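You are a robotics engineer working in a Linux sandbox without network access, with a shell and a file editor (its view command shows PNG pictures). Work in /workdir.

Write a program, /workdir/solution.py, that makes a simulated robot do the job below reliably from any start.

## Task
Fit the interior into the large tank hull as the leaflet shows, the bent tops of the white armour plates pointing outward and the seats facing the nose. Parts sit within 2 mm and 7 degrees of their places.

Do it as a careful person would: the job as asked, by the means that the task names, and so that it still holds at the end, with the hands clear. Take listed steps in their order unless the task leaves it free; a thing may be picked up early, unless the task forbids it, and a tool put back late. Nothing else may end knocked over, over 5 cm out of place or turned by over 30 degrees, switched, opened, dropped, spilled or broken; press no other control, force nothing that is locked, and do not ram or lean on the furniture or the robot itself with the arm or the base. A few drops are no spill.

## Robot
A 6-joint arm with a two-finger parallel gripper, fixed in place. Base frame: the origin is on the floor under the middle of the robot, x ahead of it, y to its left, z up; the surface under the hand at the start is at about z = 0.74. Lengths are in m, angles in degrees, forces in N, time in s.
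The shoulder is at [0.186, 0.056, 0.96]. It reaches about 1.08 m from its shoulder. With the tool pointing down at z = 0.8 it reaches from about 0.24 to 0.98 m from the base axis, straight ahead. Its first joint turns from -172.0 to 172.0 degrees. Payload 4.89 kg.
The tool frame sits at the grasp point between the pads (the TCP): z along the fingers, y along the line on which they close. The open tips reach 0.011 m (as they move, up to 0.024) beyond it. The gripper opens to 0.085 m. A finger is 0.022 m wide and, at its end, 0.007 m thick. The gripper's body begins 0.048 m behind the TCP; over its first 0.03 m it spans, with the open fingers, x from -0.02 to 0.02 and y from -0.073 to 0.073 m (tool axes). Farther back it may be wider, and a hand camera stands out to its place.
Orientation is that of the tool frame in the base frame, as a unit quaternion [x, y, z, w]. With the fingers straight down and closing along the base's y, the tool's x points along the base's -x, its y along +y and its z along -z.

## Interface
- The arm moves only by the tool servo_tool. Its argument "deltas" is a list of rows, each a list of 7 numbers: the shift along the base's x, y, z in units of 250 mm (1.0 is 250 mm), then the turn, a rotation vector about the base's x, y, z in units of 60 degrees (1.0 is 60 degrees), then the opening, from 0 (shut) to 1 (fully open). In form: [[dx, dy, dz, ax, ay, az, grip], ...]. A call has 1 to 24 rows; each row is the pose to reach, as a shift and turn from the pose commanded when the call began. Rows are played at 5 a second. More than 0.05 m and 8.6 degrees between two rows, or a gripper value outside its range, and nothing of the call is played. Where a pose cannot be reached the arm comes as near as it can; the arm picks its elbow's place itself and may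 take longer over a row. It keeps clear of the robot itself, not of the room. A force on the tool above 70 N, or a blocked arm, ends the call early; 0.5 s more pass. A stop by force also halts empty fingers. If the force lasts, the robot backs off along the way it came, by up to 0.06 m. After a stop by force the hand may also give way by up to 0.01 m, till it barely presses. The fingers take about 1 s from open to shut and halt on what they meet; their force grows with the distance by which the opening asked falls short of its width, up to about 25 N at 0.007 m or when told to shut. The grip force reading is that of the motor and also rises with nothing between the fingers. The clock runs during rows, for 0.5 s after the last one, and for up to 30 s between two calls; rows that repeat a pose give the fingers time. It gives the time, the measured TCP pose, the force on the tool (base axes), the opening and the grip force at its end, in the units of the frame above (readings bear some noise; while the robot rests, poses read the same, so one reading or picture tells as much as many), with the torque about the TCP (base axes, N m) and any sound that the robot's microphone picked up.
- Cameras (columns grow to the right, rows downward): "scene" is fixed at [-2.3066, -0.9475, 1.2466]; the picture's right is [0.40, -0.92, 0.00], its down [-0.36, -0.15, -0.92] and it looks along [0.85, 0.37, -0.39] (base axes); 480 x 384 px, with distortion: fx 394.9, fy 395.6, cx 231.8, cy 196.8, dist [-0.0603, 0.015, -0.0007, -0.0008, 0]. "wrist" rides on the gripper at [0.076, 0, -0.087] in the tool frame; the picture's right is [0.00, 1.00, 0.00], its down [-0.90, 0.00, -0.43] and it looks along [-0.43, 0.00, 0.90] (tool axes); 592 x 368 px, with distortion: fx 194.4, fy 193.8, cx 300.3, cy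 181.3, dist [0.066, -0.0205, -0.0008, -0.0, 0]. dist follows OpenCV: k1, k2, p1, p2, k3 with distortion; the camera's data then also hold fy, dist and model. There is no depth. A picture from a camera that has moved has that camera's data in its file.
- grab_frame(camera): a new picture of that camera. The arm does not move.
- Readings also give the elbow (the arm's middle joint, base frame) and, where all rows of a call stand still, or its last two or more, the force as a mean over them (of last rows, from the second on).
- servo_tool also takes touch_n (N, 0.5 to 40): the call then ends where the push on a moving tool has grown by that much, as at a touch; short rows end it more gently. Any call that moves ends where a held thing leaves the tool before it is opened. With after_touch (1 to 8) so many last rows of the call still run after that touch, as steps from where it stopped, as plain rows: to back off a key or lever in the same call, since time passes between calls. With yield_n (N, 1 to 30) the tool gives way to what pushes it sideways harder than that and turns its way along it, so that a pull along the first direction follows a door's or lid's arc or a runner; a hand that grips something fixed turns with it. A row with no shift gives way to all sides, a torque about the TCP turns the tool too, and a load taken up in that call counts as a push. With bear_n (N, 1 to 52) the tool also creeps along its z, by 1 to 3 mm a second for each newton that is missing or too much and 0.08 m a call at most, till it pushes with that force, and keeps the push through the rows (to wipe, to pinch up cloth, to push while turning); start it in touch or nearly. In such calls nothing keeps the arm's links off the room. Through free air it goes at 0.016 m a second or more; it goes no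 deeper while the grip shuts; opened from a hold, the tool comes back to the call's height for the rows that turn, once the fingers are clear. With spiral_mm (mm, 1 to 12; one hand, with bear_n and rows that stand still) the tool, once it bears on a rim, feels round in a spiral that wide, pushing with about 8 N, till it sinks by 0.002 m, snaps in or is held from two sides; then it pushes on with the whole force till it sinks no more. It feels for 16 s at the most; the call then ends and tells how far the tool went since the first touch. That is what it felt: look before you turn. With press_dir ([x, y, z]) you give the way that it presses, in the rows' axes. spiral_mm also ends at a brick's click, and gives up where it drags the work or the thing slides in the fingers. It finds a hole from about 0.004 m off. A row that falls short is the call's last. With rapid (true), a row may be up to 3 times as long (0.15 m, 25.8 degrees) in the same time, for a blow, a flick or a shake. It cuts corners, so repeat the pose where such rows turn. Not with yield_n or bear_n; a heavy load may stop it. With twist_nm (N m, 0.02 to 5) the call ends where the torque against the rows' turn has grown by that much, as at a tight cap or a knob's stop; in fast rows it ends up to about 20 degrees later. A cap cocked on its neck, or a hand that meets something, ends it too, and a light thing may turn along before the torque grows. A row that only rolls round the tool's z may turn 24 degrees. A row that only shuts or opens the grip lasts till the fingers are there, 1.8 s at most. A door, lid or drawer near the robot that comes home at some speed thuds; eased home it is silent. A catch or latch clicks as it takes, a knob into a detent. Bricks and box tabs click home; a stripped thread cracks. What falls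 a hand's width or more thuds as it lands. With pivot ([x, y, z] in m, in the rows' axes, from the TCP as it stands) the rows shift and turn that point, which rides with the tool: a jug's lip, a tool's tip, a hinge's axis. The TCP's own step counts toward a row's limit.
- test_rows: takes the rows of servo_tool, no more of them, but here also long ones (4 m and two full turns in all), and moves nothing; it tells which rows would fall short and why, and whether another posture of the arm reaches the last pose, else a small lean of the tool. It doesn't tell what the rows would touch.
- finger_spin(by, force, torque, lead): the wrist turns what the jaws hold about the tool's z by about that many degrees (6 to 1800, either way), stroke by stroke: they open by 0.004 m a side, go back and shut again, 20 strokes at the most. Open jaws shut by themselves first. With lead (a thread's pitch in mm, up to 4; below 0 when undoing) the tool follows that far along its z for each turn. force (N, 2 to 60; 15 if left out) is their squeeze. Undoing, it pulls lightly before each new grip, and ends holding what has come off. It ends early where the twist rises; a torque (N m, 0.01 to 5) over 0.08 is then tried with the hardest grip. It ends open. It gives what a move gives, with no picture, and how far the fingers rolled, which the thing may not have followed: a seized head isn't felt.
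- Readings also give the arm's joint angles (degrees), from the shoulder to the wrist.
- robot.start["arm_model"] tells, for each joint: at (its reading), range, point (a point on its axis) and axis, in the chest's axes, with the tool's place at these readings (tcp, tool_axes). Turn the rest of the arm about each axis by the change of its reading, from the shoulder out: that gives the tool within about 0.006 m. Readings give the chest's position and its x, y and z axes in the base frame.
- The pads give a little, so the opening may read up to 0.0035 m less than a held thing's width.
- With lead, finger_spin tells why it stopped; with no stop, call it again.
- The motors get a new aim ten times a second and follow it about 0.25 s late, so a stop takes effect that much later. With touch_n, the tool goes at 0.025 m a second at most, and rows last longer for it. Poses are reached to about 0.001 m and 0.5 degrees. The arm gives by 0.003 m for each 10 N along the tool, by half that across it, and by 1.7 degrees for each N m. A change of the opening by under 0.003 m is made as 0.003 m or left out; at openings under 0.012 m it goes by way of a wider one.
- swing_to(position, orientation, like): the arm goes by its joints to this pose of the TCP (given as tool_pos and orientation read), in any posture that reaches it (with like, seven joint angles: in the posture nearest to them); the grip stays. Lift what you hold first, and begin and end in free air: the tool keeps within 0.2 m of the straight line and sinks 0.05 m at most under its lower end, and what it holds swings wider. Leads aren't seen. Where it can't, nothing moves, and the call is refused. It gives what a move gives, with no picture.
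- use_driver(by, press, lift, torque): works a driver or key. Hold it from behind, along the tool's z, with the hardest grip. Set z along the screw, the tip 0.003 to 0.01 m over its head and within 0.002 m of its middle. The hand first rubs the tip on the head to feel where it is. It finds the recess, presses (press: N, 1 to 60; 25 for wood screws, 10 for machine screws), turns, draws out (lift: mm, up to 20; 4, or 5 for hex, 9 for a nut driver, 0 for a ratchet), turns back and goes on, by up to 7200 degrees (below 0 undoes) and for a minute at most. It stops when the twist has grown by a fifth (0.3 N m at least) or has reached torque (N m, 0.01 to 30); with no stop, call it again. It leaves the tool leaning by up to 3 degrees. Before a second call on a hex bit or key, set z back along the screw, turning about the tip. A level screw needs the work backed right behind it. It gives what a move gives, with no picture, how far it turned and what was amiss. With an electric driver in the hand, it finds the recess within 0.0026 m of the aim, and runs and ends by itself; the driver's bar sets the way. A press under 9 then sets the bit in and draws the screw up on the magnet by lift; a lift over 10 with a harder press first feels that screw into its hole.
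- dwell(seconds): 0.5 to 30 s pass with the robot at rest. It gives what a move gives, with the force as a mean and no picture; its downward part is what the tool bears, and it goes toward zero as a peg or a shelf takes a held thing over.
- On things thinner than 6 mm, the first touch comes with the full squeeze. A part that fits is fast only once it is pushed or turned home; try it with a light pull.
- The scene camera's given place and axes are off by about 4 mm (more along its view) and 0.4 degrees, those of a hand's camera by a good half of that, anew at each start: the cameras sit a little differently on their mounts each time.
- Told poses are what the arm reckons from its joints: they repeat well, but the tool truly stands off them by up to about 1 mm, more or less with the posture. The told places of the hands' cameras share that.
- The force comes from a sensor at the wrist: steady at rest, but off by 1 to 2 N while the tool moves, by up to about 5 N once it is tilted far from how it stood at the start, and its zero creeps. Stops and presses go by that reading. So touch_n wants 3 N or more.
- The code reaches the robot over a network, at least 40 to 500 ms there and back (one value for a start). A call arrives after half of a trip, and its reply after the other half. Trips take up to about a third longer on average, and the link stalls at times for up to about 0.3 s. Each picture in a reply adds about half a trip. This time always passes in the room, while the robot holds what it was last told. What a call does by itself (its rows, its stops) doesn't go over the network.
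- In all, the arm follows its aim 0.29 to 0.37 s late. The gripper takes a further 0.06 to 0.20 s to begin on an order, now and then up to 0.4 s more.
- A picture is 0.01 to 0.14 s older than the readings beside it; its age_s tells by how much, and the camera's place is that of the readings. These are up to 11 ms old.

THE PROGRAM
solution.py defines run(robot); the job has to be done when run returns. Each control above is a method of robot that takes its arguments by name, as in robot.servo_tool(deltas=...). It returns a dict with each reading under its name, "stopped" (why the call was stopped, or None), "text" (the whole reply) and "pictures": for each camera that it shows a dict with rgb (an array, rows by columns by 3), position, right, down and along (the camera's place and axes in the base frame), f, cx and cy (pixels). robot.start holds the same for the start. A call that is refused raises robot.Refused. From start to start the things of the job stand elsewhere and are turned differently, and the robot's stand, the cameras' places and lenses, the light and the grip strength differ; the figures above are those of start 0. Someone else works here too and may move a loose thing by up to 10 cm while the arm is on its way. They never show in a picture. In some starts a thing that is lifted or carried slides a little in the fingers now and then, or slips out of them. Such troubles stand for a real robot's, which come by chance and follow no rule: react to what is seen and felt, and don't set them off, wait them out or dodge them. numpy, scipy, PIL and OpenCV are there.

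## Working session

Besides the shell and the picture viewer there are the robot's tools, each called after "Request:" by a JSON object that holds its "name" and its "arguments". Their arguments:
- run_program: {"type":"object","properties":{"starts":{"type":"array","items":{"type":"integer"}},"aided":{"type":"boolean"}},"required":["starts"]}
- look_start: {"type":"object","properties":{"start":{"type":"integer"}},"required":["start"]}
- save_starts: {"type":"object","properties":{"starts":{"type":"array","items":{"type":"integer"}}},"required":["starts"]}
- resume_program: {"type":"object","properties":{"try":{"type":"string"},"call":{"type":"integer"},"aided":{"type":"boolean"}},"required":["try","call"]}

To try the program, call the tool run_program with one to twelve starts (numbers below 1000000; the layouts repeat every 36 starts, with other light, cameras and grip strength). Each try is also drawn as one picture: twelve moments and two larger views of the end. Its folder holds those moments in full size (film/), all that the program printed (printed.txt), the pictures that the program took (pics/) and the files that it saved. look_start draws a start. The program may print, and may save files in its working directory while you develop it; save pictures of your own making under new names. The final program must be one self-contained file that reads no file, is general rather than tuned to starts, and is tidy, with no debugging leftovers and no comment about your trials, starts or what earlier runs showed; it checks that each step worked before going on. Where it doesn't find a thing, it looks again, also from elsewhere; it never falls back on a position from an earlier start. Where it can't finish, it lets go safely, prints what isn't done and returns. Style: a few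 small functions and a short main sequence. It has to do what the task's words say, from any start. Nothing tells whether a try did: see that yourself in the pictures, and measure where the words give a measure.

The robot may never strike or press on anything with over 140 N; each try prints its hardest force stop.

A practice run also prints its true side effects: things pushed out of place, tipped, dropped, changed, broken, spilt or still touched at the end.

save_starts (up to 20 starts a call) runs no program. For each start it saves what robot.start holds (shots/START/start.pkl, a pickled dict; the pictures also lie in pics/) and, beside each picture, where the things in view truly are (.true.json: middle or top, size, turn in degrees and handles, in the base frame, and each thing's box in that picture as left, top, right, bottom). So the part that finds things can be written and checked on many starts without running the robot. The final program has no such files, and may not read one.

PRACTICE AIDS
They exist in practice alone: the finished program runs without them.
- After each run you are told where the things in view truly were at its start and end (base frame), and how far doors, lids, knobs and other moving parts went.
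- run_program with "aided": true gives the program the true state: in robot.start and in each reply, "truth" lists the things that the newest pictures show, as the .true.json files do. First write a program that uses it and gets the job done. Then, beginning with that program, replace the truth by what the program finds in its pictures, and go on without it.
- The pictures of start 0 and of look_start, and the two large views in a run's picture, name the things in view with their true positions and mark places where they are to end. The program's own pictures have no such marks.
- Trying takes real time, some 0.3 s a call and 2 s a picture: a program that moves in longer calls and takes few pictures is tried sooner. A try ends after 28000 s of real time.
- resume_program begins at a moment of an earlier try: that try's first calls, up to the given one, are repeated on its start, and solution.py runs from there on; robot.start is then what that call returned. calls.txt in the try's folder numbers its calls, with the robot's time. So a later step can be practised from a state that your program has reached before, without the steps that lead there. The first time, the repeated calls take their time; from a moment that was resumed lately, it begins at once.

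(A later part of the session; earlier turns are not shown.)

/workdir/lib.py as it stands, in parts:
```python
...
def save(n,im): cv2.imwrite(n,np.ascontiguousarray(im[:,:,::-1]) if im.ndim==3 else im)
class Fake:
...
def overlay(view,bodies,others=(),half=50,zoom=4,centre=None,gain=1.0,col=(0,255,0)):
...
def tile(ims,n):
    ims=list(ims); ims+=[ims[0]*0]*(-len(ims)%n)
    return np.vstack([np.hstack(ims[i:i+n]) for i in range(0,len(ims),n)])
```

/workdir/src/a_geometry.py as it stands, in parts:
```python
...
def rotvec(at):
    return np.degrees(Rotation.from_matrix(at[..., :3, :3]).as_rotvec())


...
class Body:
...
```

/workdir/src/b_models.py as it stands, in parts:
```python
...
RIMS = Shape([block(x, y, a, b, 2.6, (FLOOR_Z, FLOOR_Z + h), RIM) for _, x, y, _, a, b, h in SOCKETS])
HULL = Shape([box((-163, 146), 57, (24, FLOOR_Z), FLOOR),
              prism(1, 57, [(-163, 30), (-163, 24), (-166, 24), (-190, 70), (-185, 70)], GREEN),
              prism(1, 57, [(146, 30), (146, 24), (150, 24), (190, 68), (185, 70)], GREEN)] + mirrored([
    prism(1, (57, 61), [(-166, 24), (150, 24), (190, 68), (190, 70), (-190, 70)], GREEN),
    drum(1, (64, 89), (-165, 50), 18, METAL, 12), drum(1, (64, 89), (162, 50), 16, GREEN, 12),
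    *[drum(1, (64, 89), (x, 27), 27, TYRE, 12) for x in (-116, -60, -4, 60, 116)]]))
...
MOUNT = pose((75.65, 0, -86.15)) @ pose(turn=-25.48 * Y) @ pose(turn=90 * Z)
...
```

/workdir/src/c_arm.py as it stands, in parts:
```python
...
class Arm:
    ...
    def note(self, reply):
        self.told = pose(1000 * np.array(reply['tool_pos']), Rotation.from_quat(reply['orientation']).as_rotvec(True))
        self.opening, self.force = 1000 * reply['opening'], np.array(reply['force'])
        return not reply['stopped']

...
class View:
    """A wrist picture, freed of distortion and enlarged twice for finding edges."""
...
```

Request:
{"name": "run_program", "arguments": {"starts": [1,13,15], "aided": true}}

```text
start 1: the program ran to its end; ended at 76 s after 32 calls; force stops 0; side effects: none; picture: runs/007_start1/film.png
truly, at the start (base frame, m): model gearbox middle [0.497, -0.232, 0.77], turned 0.0 degrees; model engine middle [0.3, -0.437, 0.776], turned -172.0 degrees; round air cleaner middle [0.168, -0.567, 0.75], turned 126.0 degrees; fan bulkhead middle [0.601, -0.467, 0.775], turned -135.0 degrees; engine bulkhead middle [0.255, -0.813, 0.775], turned -135.0 degrees; model radiator middle [0.662, -0.4, 0.776], turned -135.0 degrees; floor locker middle [0.028, -0.879, 0.75], turned -40.0 degrees; crew seat middle [0.094, -0.955, 0.762], turned -173.0 degrees; long inner armour plate middle [0.432, -0.375, 0.776], turned 45.0 degrees; medium inner armour plate middle [0.094, -0.691, 0.754], turned 69.0 degrees; short inner armour plate middle [0.576, -0.276, 0.754], turned 98.0 degrees; model radiator middle [0.7, -0.438, 0.776], turned -135.0 degrees; floor locker middle [0.174, -0.975, 0.756], turned 112.0 degrees; crew seat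 middle [0.111, -0.794, 0.77], turned 44.0 degrees; long inner armour plate middle [0.278, -0.547, 0.776], turned -135.0 degrees; medium inner armour plate middle [0.127, -0.63, 0.754], turned -21.0 degrees
truly, at the end (base frame, m): model gearbox middle [0.497, -0.232, 0.77], turned 0.0 degrees; model engine middle [0.3, -0.437, 0.776], turned -172.0 degrees; round air cleaner middle [0.168, -0.567, 0.75], turned 126.0 degrees; fan bulkhead middle [0.601, -0.467, 0.775], turned -135.0 degrees; engine bulkhead middle [0.255, -0.813, 0.775], turned -135.0 degrees; model radiator middle [0.662, -0.4, 0.776], turned -135.0 degrees; floor locker middle [0.028, -0.879, 0.75], turned -40.0 degrees; crew seat middle [0.094, -0.955, 0.762], turned -173.0 degrees; long inner armour plate middle [0.432, -0.375, 0.776], turned 45.0 degrees; medium inner armour plate middle [0.094, -0.691, 0.754], turned 69.0 degrees; short inner armour plate middle [0.576, -0.276, 0.754], turned 98.0 degrees; model radiator middle [0.7, -0.438, 0.776], turned -135.0 degrees; floor locker middle [0.174, -0.975, 0.756], turned 112.0 degrees; crew seat middle [0.111, -0.794, 0.77], turned 44.0 degrees; long inner armour plate middle [0.278, -0.547, 0.776], turned -135.0 degrees; medium inner armour plate middle [0.127, -0.63, 0.754], turned -21.0 degrees
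[ 411.5 -623.6  742.5] [  -0.     -0.   -135.93] [-0.15 -1.6  -1.75] [-0.05 -0.49  0.57]
0 -190 0 0 0 True [-0.37  0.48 -0.19] [-0.11  0.27  0.09]
-200 -190 0 0 0 True [ 0.02 -0.2   0.06] [-0.15 -0.03  0.09]
-400 -190 0 0 0 True [-0.17 -0.23  0.18] [-0.14 -0.04  0.1 ]
-400 90 -15 0 0 True [ 0.74  0.79 -0.45] [-0.27  0.41 -0.22]
-200 90 15 0 0 True [-0.47  0.61  0.14] [ 0.36  0.18 -0.  ]
0 90 0 0 0 True [ 0.61 -0.24  0.14] [-0.07 -0.02 -0.01]
200 90 0 0 0 True [-0.13  0.02 -0.16] [-0.06  0.01  0.01]
400 90 0 -10 0 True [-0.57 -0.33  0.11] [ 0.04 -0.01  0.02]
400 -190 0 0 0 True [0.16 0.14 0.71] [0.34 0.2  0.2 ]
200 -190 0 0 0 True [ 0.33 -0.45 -0.62] [-0.06 -0.12  0.01]

start 13: the program ran to its end; ended at 70 s after 32 calls; force stops 0; side effects: none; picture: runs/007_start13/film.png
truly, at the start (base frame, m): model gearbox middle [0.721, -0.353, 0.774], turned 58.0 degrees; model engine middle [0.813, -0.293, 0.776], turned 24.0 degrees; round air cleaner middle [0.226, -0.718, 0.754], turned 142.0 degrees; fan bulkhead middle [0.742, -0.467, 0.775], turned -135.0 degrees; engine bulkhead middle [0.396, -0.813, 0.775], turned -135.0 degrees; model radiator middle [0.803, -0.4, 0.776], turned -135.0 degrees; floor locker middle [0.214, -0.797, 0.758], turned -174.0 degrees; crew seat middle [0.218, -0.911, 0.762], turned -105.0 degrees; long inner armour plate middle [0.573, -0.375, 0.776], turned 45.0 degrees; medium inner armour plate middle [0.252, -0.665, 0.754], turned 119.0 degrees; model radiator middle [0.841, -0.438, 0.776], turned -135.0 degrees; floor locker middle [0.355, -0.946, 0.758], turned -49.0 degrees; crew seat middle [0.265, -0.879, 0.77], turned 103.0 degrees; long inner armour plate middle [0.42, -0.547, 0.776], turned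 -135.0 degrees; medium inner armour plate middle [0.474, -0.412, 0.753], turned -83.0 degrees; short inner armour plate middle [0.286, -0.602, 0.753], turned -135.0 degrees
truly, at the end (base frame, m): round air cleaner middle [0.226, -0.718, 0.754], turned 142.0 degrees; fan bulkhead middle [0.742, -0.467, 0.775], turned -135.0 degrees; engine bulkhead middle [0.396, -0.813, 0.775], turned -135.0 degrees; floor locker middle [0.214, -0.797, 0.758], turned -174.0 degrees; crew seat middle [0.218, -0.911, 0.762], turned -105.0 degrees; medium inner armour plate middle [0.252, -0.665, 0.754], turned 119.0 degrees; floor locker middle [0.355, -0.946, 0.758], turned -49.0 degrees; crew seat middle [0.265, -0.879, 0.77], turned 103.0 degrees; long inner armour plate middle [0.42, -0.547, 0.776], turned -135.0 degrees; medium inner armour plate middle [0.474, -0.412, 0.753], turned -83.0 degrees; short inner armour plate middle [0.286, -0.602, 0.753], turned -135.0 degrees; large tank hull middle [0.552, -0.622, 0.783], turned -135.0 degrees; hull project board middle [0.52, -0.59, 0.75], turned -135.0 degrees; hull leaflet middle [0.723, -0.835, 0.873], turned -131.0 degrees
[ 551.2 -622.3  746.2] [  -0.     -0.   -134.99] [-0.29 -0.21  0.21] [-0.13 -0.    0.07]
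0 -190 0 0 0 True [-0.27 -0.34 -0.11] [0.05 0.09 0.33]
-200 -190 0 0 0 True [0.3  0.13 0.29] [ 0.05  0.07 -0.15]
-400 -190 0 0 0 True [-0.2   0.04 -0.5 ] [0.05 0.08 0.34]
-400 90 0 -10 0 True [ 0.53 -0.3   0.14] [ 0.09  0.06 -0.35]
-200 90 -15 0 0 True [-0.29  0.11  0.11] [-0.2   0.06  0.02]
0 90 0 0 0 True [0.27 0.43 0.06] [0.13 0.38 0.08]
200 90 0 0 0 True [-0.01 -0.11  0.12] [ 0.08 -0.13 -0.36]
400 90 0 -20 0 True [-0.17 -0.36 -0.2 ] [ 0.03 -0.05  0.27]
400 -190 0 0 0 True [-0.3   0.23  0.17] [ 0.26  0.03 -0.32]
200 -190 0 0 0 True [0.06 0.01 0.12] [-0.16 -0.08  0.16]

start 15: the program ran to its end; ended at 75 s after 32 calls; force stops 0; side effects: none; picture: runs/007_start15/film.png
truly, at the start (base frame, m): model gearbox middle [0.472, -0.181, 0.774], turned 135.0 degrees; model engine middle [0.645, -0.148, 0.761], turned 130.0 degrees; fan bulkhead middle [0.566, -0.361, 0.775], turned -135.0 degrees; engine bulkhead middle [0.219, -0.707, 0.775], turned -135.0 degrees; model radiator middle [0.626, -0.294, 0.776], turned -135.0 degrees; floor locker middle [0.084, -0.874, 0.75], turned -53.0 degrees; crew seat middle [0.137, -0.711, 0.77], turned -90.0 degrees; long inner armour plate middle [0.396, -0.269, 0.776], turned 45.0 degrees; medium inner armour plate middle [0.027, -0.565, 0.752], turned -123.0 degrees; short inner armour plate middle [0.32, -0.396, 0.754], turned -60.0 degrees; model radiator middle [0.665, -0.332, 0.776], turned -135.0 degrees; floor locker middle [0.171, -0.878, 0.757], turned 59.0 degrees; crew seat middle [0.134, -0.632, 0.77], turned 155.0 degrees; long inner armour plate middle [0.243, -0.441, 0.776], turned -135.0 degrees; medium inner armour plate middle [0.226, -0.365, 0.752], turned -114.0 degrees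; short inner armour plate middle [0.153, -0.44, 0.752], turned -175.0 degrees
truly, at the end (base frame, m): model gearbox middle [0.472, -0.181, 0.774], turned 135.0 degrees; model engine middle [0.645, -0.148, 0.761], turned 130.0 degrees; round air cleaner middle [0.031, -0.69, 0.754], turned -167.0 degrees; fan bulkhead middle [0.566, -0.361, 0.775], turned -135.0 degrees; engine bulkhead middle [0.219, -0.707, 0.775], turned -135.0 degrees; model radiator middle [0.626, -0.294, 0.776], turned -135.0 degrees; floor locker middle [0.084, -0.874, 0.75], turned -53.0 degrees; crew seat middle [0.137, -0.711, 0.77], turned -90.0 degrees; long inner armour plate middle [0.396, -0.269, 0.776], turned 45.0 degrees; medium inner armour plate middle [0.027, -0.565, 0.752], turned -123.0 degrees; short inner armour plate middle [0.32, -0.396, 0.754], turned -60.0 degrees; floor locker middle [0.171, -0.878, 0.757], turned 59.0 degrees; crew seat middle [0.134, -0.632, 0.77], turned 155.0 degrees; long inner armour plate middle [0.243, -0.441, 0.776], turned -135.0 degrees; medium inner armour plate middle [0.226, -0.365, 0.752], turned -114.0 degrees; short inner armour plate middle [0.153, -0.44, 0.752], turned -175.0 degrees
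[ 374.2 -516.1  745.5] [  -0.    -0.  -135.1] [-0.12 -0.12 -2.92] [-0.28  0.15 -0.18]
0 -190 0 0 0 True [0.09 0.26 0.04] [-0.1  -0.09  0.43]
-200 -190 0 0 0 True [-0.14 -0.52 -0.22] [-0.15 -0.11 -0.47]
-400 -190 0 0 0 True [-0.04  0.11  0.04] [0.27 0.29 0.46]
-400 90 -15 0 0 True [-0.23  0.25  0.16] [-0.13  0.06 -0.07]
-200 90 15 0 0 True [-0.83 -0.55 -0.07] [ 0.06 -0.11 -0.21]
0 90 0 0 0 True [0.56 0.54 0.25] [-0.21  0.03  0.01]
200 90 0 0 0 True [ 0.14 -0.21  0.32] [ 0.04  0.01 -0.04]
400 90 0 0 0 True [-0.36  0.07 -0.39] [-0.1   0.19  0.02]
400 -190 0 0 0 True [ 0.5   0.08 -0.28] [-0.19  0.05  0.19]
200 -190 0 0 0 True [-0.47 -0.09  0.3 ] [-0.06 -0.17 -0.3 ]
```

```bash
cd /workdir; cat >> lib.py <<'EOF'
def load(run):
    log,extra=pickle.load(open('runs/%s/log.pkl'%run,'rb'))
    arm=Arm(Fake(log[0][2])); views=[]
    for n,(name,kw,r,t) in enumerate(log[1:]):
        if name=='grab_frame':
            v=View(arm,r['pictures']['wrist']); v.reading=arm.told; v.truth=r.get('truth'); v.call=n+1; views.append(v)
        elif 'tool_pos' in r: arm.note(r)
    arm.bench=extra.get('bench',np.eye(4)); arm.eye_error=extra.get('eye',np.eye(4))
    return arm,views,log,extra
EOF
python3 -c "
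from lib import *
for s in (1,13,15):
    arm,views,log,extra=load('007_start%d'%s)
    print(s,log[0][3]%1000,{n:round(sum(l[3] for l in log[1:] if l[0]==n),1) for n in ('grab_frame','servo_tool')},sum(len(l[1].get('deltas',[])) for l in log))
    M=np.array([inv(v.reading)@v.told for v in views]); print(M[:,:3,3].mean(0),M[:,:3,3].std(0),rotvec(inv(MOUNT)@M).mean(0),rotvec(inv(MOUNT)@M).std(0))
arm,views,log,extra=load('007_start1')
save('v/a.png',tile([overlay(v,[Body(RIMS)],[Body(HULL)],half=150,zoom=2,col=(255,0,0))[100:500] for v in views[:6]],3))
"
```

```text
1 559.5569472312927 {'grab_frame': 27.4, 'servo_tool': 70.5} 212
[ 75.83  -0.03 -86.33] [0.23 0.3  0.19] [-0.04  0.01  0.02] [0.07 0.08 0.04]
13 559.6736555099487 {'grab_frame': 25.3, 'servo_tool': 65.5} 215
[ 75.66  -0.01 -86.28] [0.32 0.28 0.18] [-0.    0.03 -0.01] [0.08 0.06 0.06]
15 559.6077516078949 {'grab_frame': 27.8, 'servo_tool': 71.1} 209
[ 75.69  -0.2  -86.12] [0.23 0.44 0.15] [-0.01 -0.01  0.08] [0.08 0.1  0.07]
```

View /workdir/v/a.png

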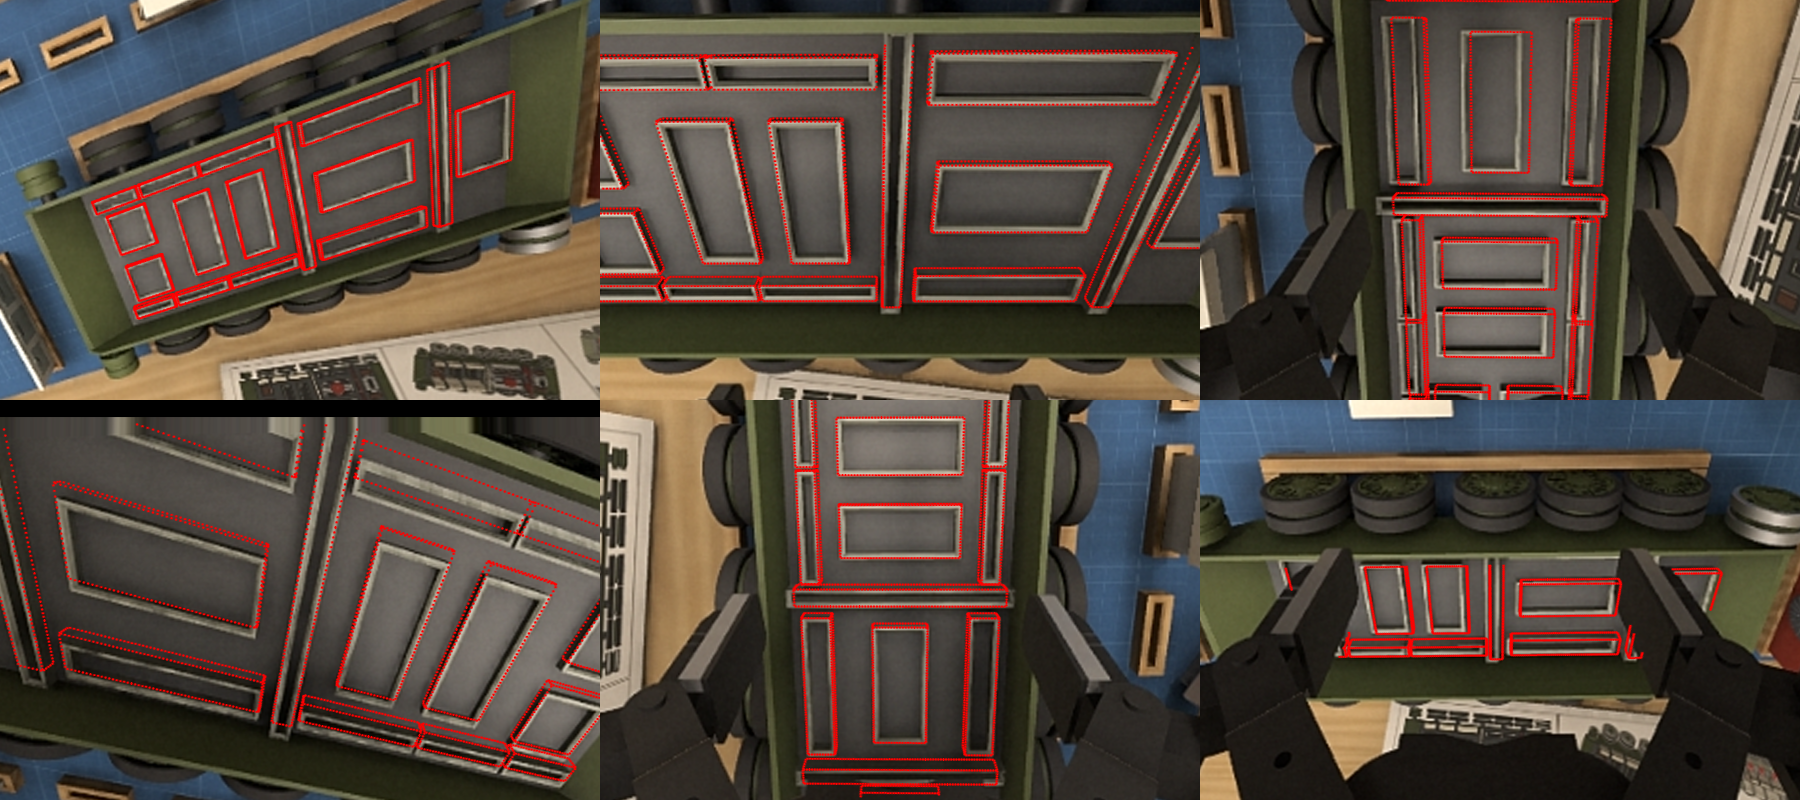

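```bash
cd /workdir && ls && ls src runs && wc -l src/*.py *.py && cat src/a_geometry.py src/b_models.py
```

```text
ba.py
cal0.npy
dev.py
leaf.py
lib.py
m_survey.py
pics
rec.py
runs
shots
solution.py
src
start0
t.py
t2.py
t3.py
util.py
v
runs:
002_start1
004_start0
005_start0
006_start0
007_start1
007_start13
007_start15

src:
a_geometry.py
b_models.py
c_arm.py
d_edges.py
  196 src/a_geometry.py
   89 src/b_models.py
  126 src/c_arm.py
  137 src/d_edges.py
   46 ba.py
    5 dev.py
   26 leaf.py
   30 lib.py
   23 m_survey.py
   19 rec.py
  590 solution.py
    8 t.py
   26 t2.py
   33 t3.py
   37 util.py
 1391 total
"""Fits the interior into the tank hull in the order of the leaflet.

Lengths are in mm and angles in degrees. Places are given in the bench frame:
its origin is on the mat under the hull's middle, x points to the nose, z up.
"""
from functools import lru_cache
from itertools import product

import cv2
import numpy as np
from numpy.linalg import inv, norm
from scipy.spatial import ConvexHull
from scipy.spatial.transform import Rotation

X, Y, Z = np.eye(3)


class Trouble(Exception):
    """A step did not work."""


# ---------------------------------------------------------------- geometry

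def pose(shift=(0, 0, 0), turn=(0, 0, 0)):
    """Pose matrices from shifts and rotation vectors, one or many."""
    shift, turn = np.broadcast_arrays(np.asarray(shift, float), np.asarray(turn, float))
    out = np.zeros(shift.shape[:-1] + (4, 4))
    out[..., :3, :3] = Rotation.from_rotvec(np.radians(turn)).as_matrix()
    out[..., :3, 3], out[..., 3, 3] = shift, 1
    return out


def apply(at, points):
    return points @ at[..., :3, :3].swapaxes(-1, -2) + at[..., None, :3, 3]


def rotvec(at):
    return np.degrees(Rotation.from_matrix(at[..., :3, :3]).as_rotvec())


def nudged(at, shift, turn=(0, 0, 0), about=(0, 0, 0)):
    """The pose, shifted and turned along the outer axes about one of its own points."""
    pivot = at[:3, :3] @ about + at[:3, 3]
    return pose(pivot + shift, turn) @ pose(-pivot) @ at


def unit(v):
    return v / np.maximum(norm(v, axis=-1, keepdims=True), 1e-9)


def angle(a, b):
    return np.degrees(np.arccos(np.clip((unit(a) * unit(b)).sum(-1), -1, 1)))


class Solid:
    """A convex piece of one paint."""

    def __init__(self, corners, paint):
        corners = np.asarray(corners, float)
        hull = ConvexHull(corners)
        self.paint, self.corners = paint, corners[hull.vertices]
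        self.lo, self.hi = corners.min(0), corners.max(0)
        planes, face = np.unique(hull.equations.round(5) + 0., axis=0, return_inverse=True)
        self.normals, self.offsets = planes[:, :3], -planes[:, 3]
        self.triangles = corners[hull.simplices], self.normals[face]
        self.edges = [(*corners[np.delete(hull.simplices[i], k)], *self.normals[face[[i, j]]])
                      for i, near in enumerate(hull.neighbors) for k, j in enumerate(near)
                      if i < j and face[i] != face[j]]

    def gap(self, points):
        return (points @ self.normals.T - self.offsets).max(-1)


def span(value):
    return (-value, value) if np.isscalar(value) else value


def box(x, y, z, paint, bevel=0):
    """A box from three ranges; a single number is a half width."""
    corners = np.array(list(product(span(x), span(y), span(z))), float)
    inward = np.sign(corners.mean(0) - corners) * bevel
    return Solid(np.vstack([corners + inward * (1 - axis) for axis in (X, Y, Z)]), paint)


def prism(axis, length, outline, paint):
    return Solid([np.insert(np.array(p, float), axis, end) for p in outline for end in span(length)], paint)


def drum(axis, length, middle, radius, paint, sides=24):
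    turn = np.arange(sides) * 2 * np.pi / sides
    return prism(axis, length, middle + radius * np.c_[np.cos(turn), np.sin(turn)], paint)


def mirrored(solids, axis=1):
    return solids + [Solid(s.corners * (1 - 2 * np.eye(3)[axis]), s.paint) for s in solids]


class Shape:
    """A rigid union of solids."""

    def __init__(self, solids):
        self.solids = solids
        self.corners = np.vstack([s.corners for s in solids])
        self.lo, self.hi = self.corners.min(0), self.corners.max(0)
        self.middle = (self.lo + self.hi) / 2
        self.radius = norm(self.corners - self.middle, axis=1).max()

    def gap(self, points):
        return np.min([s.gap(points) for s in self.solids], 0)

    @lru_cache(None)
    def outline(self, step):
        """Points on the edges: place, direction, the normals of both faces, paint."""
        rows, paints = [], []
        for solid in self.solids:
            for a, b, left, right in solid.edges:
                count = max(1, round(norm(b - a) / step))
                rows += [(a + (b - a) * (k + .5) / count, unit(b - a), left, right) for k in range(count)]
                paints += [solid.paint] * count
        rows = np.array(rows)
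        bare = self.gap(rows[:, 0] + .05 * (rows[:, 2] + rows[:, 3])) > 0
        return (*rows[bare].swapaxes(0, 1), np.array(paints)[bare])

    @lru_cache(None)
    def skin(self, step):
        """Points on the surface, about a step apart: place, normal times area, paint."""
        rows, paints = [], []
        for solid in self.solids:
            corners, normals = solid.triangles
            for normal in solid.normals:
                face = corners[normals @ normal > .99999]
                sides = (face - np.roll(face, 1, 1)).reshape(-1, 3)
                u = unit(np.cross(normal, np.eye(3)[np.abs(normal).argmin()])) if len(sides) else X
                axes = np.array([u, np.cross(normal, u)])
                flat = face.reshape(-1, 3) @ axes.T
                count = np.maximum(1, np.round(np.ptp(flat, axis=0) / step)).astype(int)
                cell = np.ptp(flat, axis=0) / count
                grid = (flat.min(0) + (np.argwhere(np.ones(count)) + .5) * cell) @ axes + face[0, 0] @ normal * normal
                grid = grid[solid.gap(grid) < .01]
                rows += [(point, normal * cell.prod()) for point in grid]
                paints += [solid.paint] * len(grid)
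        rows = np.array(rows)
        bare = self.gap(rows[:, 0] + .05 * unit(rows[:, 1])) > 0
        return rows[bare, 0], rows[bare, 1], np.array(paints)[bare]


class Body:
    def __init__(self, shape, at=np.eye(4)):
        self.shape, self.at = shape, at

    @property
    def middle(self):
        return self.at[:3, :3] @ self.shape.middle + self.at[:3, 3]


def gap(points, bodies, reach=15):
    """Each point's distance from the nearest body, up to reach."""
    flat = points.reshape(-1, 3)
    out = np.full(len(flat), float(reach))
    lo, hi = flat.min(0) - reach, flat.max(0) + reach
    for body in bodies:
        corners = apply(body.at, body.shape.corners)
        low, high = corners.min(0), corners.max(0)
        if (low > hi).any() or (high < lo).any():
            continue
        near = np.flatnonzero(((flat > low - reach) & (flat < high + reach)).all(1))
        local = apply(inv(body.at), flat[near])
        for solid in body.shape.solids:
            k = np.flatnonzero(((local > solid.lo - reach) & (local < solid.hi + reach)).all(1))
            out[near[k]] = np.minimum(out[near[k]], solid.gap(local[k]))
    return out.reshape(points.shape[:-1])


def cast(origin, rays, bodies):
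    """How far along each ray the first body lies, in ray lengths, and its paint there."""
    depth, paint = np.full(len(rays), np.inf), np.zeros(len(rays), int)
    heading = unit(rays)

    def towards(headings, offset, radius):
        return np.flatnonzero(headings @ offset > np.sqrt(max(offset @ offset - radius ** 2, 0))
                              - 1e9 * (norm(offset) < radius))

    for body in bodies:
        near = towards(heading, body.middle - origin, body.shape.radius)
        if not len(near):
            continue
        start = (origin - body.at[:3, 3]) @ body.at[:3, :3]
        local, local_heading = rays[near] @ body.at[:3, :3], heading[near] @ body.at[:3, :3]
        for solid in body.shape.solids:
            k = towards(local_heading, (solid.lo + solid.hi) / 2 - start, norm(solid.hi - solid.lo) / 2)
            slope = solid.normals @ local[k].T + 1e-12
            cross = (solid.offsets - solid.normals @ start)[:, None] / slope
            enter = np.where(slope < 0, cross, 0).max(0)
            hit = (enter > 0) & (enter < np.where(slope > 0, cross, np.inf).min(0)) & (enter < depth[near[k]])
            depth[near[k[hit]]], paint[near[k[hit]]] = enter[hit], solid.paint
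    return depth, paint


# ---------------------------------------------------------------- what the things look like

(ANY, MAT, WOOD, TAPE, RACK, GREEN, TYRE, RIM, FLOOR, HAND,
 WHITE, RED, BROWN, OLIVE, DARK, METAL, GREY) = range(17)


def plate(length):
    half = length / 2
    return [box(half, 2, (0, 56), WHITE), box(half, (2, 11), (53, 56), WHITE), box(half, (9, 11), (46, 53), WHITE)]


def bulkhead(paint):
    return prism(0, 2, [(-52, 0), (52, 0), (56, 54), (-56, 54)], paint)


SHAPES = {name: Shape(solids) for name, solids in {
    'gearbox': [box(15, 20, (0, 42), METAL), drum(1, 15, (0, 46), 6, DARK, 16)] + mirrored([
        drum(1, (20, 25), (0, 26), 7, METAL, 12), drum(1, (25, 29), (0, 26), 16, GREY),
        drum(1, (29, 42), (0, 26), 16, BROWN), drum(1, (42, 46), (0, 26), 16, GREY)]),
    'engine': [box(32, 12, (0, 8), DARK), box(40, 16, (8, 30), METAL),
               drum(2, (30, 54), (0, 0), 6, DARK, 12), drum(2, (54, 61), (0, 0), 3, GREY, 12)] + mirrored([
        box(36, (6, 20), (30, 48), METAL), box(36, (8, 20), (48, 54), DARK, 1.2), box(34, (20, 23), (34, 42), BROWN)]),
    'air cleaner': [drum(2, (0, 11), (0, 0), 17, RED, 32), drum(2, (11, 13), (0, 0), 2.4, METAL, 6)],
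    'radiator': [box(38, 5, (0, 54), DARK)],
    'locker': [box(11, 28, (0, 20), OLIVE), box(8.5, 25.5, (20, 20.5), DARK)],
    'seat': [box(13, 13, (0, 10), DARK), box((-13, -11), 11, (10, 38), DARK),
             box((-11, 13), 13, (10, 16), BROWN, 1.2), box((-11, -5), 12, (16, 44), BROWN, 1.2)],
    'fan bulkhead': [bulkhead(RED), drum(0, 4, (0, 28), 18, GREY)],
    'engine bulkhead': [bulkhead(WHITE)],
    'long plate': plate(52), 'medium plate': plate(40), 'short plate': plate(30)}.items()}

FLOOR_Z = 30

# Sockets in the hull, in the leaflet's order: part, x, y, turn, the foot's half sizes, the rim's height.
SOCKETS = [('gearbox', -143, 0, 0, 15, 20, 5), ('engine', -58, 0, 0, 32, 12, 5),
           *[('radiator', -58, y, 0, 38, 5, 7) for y in (44, -44)],
           *[('locker', x, 0, 0, 11, 28, 5) for x in (28, 70)],
           *[('seat', 122, y, 0, 13, 13, 5) for y in (21, -21)],
           ('engine bulkhead', -6, 0, 0, 2, 52, 8), ('fan bulkhead', -112, 0, 0, 2, 52, 8),
           *[(name + ' plate', x, y, turn, half, 2, 8) for y, turn in ((46, 0), (-46, 180))
             for name, x, half in (('long', 30, 26), ('medium', 83, 20), ('short', 126, 15))]]

# Wooden racks on the mat: part, x, y, the foot's half sizes.
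RACKS = [('long plate', -190, -153, 26, 2), ('short plate', -112, -153, 15, 2), ('medium plate', -40, -153, 20, 2),
         ('long plate', 40, -153, 26, 2), ('medium plate', 115, -153, 20, 2), ('short plate', 185, -153, 15, 2),
         ('radiator', -335, 21, 38, 5), ('radiator', -335, 75, 38, 5),
         ('fan bulkhead', -245, 25, 2, 56), ('engine bulkhead', 245, 25, 2, 56)]


def block(x, y, half_x, half_y, wall, z, paint):
    return box((x - half_x - wall, x + half_x + wall), (y - half_y - wall, y + half_y + wall), z, paint)


RIMS = Shape([block(x, y, a, b, 2.6, (FLOOR_Z, FLOOR_Z + h), RIM) for _, x, y, _, a, b, h in SOCKETS])
HULL = Shape([box((-163, 146), 57, (24, FLOOR_Z), FLOOR),
              prism(1, 57, [(-163, 30), (-163, 24), (-166, 24), (-190, 70), (-185, 70)], GREEN),
              prism(1, 57, [(146, 30), (146, 24), (150, 24), (190, 68), (185, 70)], GREEN)] + mirrored([
    prism(1, (57, 61), [(-166, 24), (150, 24), (190, 68), (190, 70), (-190, 70)], GREEN),
    drum(1, (64, 89), (-165, 50), 18, METAL, 12), drum(1, (64, 89), (162, 50), 16, GREEN, 12),
    *[drum(1, (64, 89), (x, 27), 27, TYRE, 12) for x in (-116, -60, -4, 60, 116)]]))
STANDS = Shape([block(x, y, a, b, 5.7, (0, 10), RACK) for _, x, y, a, b in RACKS]
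               + mirrored([box(150, (89.5, 99.5), (0, 10), RACK)]))
TABLE = Shape([box((-560, 1200), (-245, 450), (-40, -8), WOOD), box(400, (-195, 105), (-8, 0), MAT),
               box((-385, -215), (-194, -179), (0, .1), TAPE)])
LEAFLET = Shape([prism(0, (-135, 295), [(140, -8), (140, 0), (296, 262), (345, 262), (345, -8)], ANY)])

# The hand, in the tool frame.
DOWN = pose(turn=180 * X)
MOUNT = pose((75.65, 0, -86.15)) @ pose(turn=-25.48 * Y) @ pose(turn=90 * Z)


def tip(opening):
    """How far the finger tips stand beyond the tool's point."""
    return np.sqrt(57.5 ** 2 - (opening / 2 - 5.6) ** 2) - 33


@lru_cache(None)
def hand_shape(opening):
    y, z = opening / 2, tip(opening)
    return Shape(mirrored([
        box(11, (y, y + 7.5), (z - 38, z), HAND),
        prism(0, 8, [(y + 7, z - 3), (y + 11, z - 12), (y + 14, z - 38), (y + 7, z - 38)], HAND),
        prism(0, 14, [(y + 1, z - 37), (y + 9, z - 33), (y + 31, z - 47), (y + 31, z - 56), (y + 1, z - 50)], HAND),
        prism(0, 19.5, [(y + 1, z - 42), (y + 10, z - 39), (y + 31, z - 52), (67, -70), (67, -95), (6, -80)], HAND)]) + [
        Solid([(x * a, y * b, h) for x, y, h in ((31, 14, -59.5), (38, 38, -76), (38, 38, -290))
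               for a in (-1, 1) for b in (-1, 1)], HAND),
        box((38, 98), 20, (-122, -76), HAND)])
```

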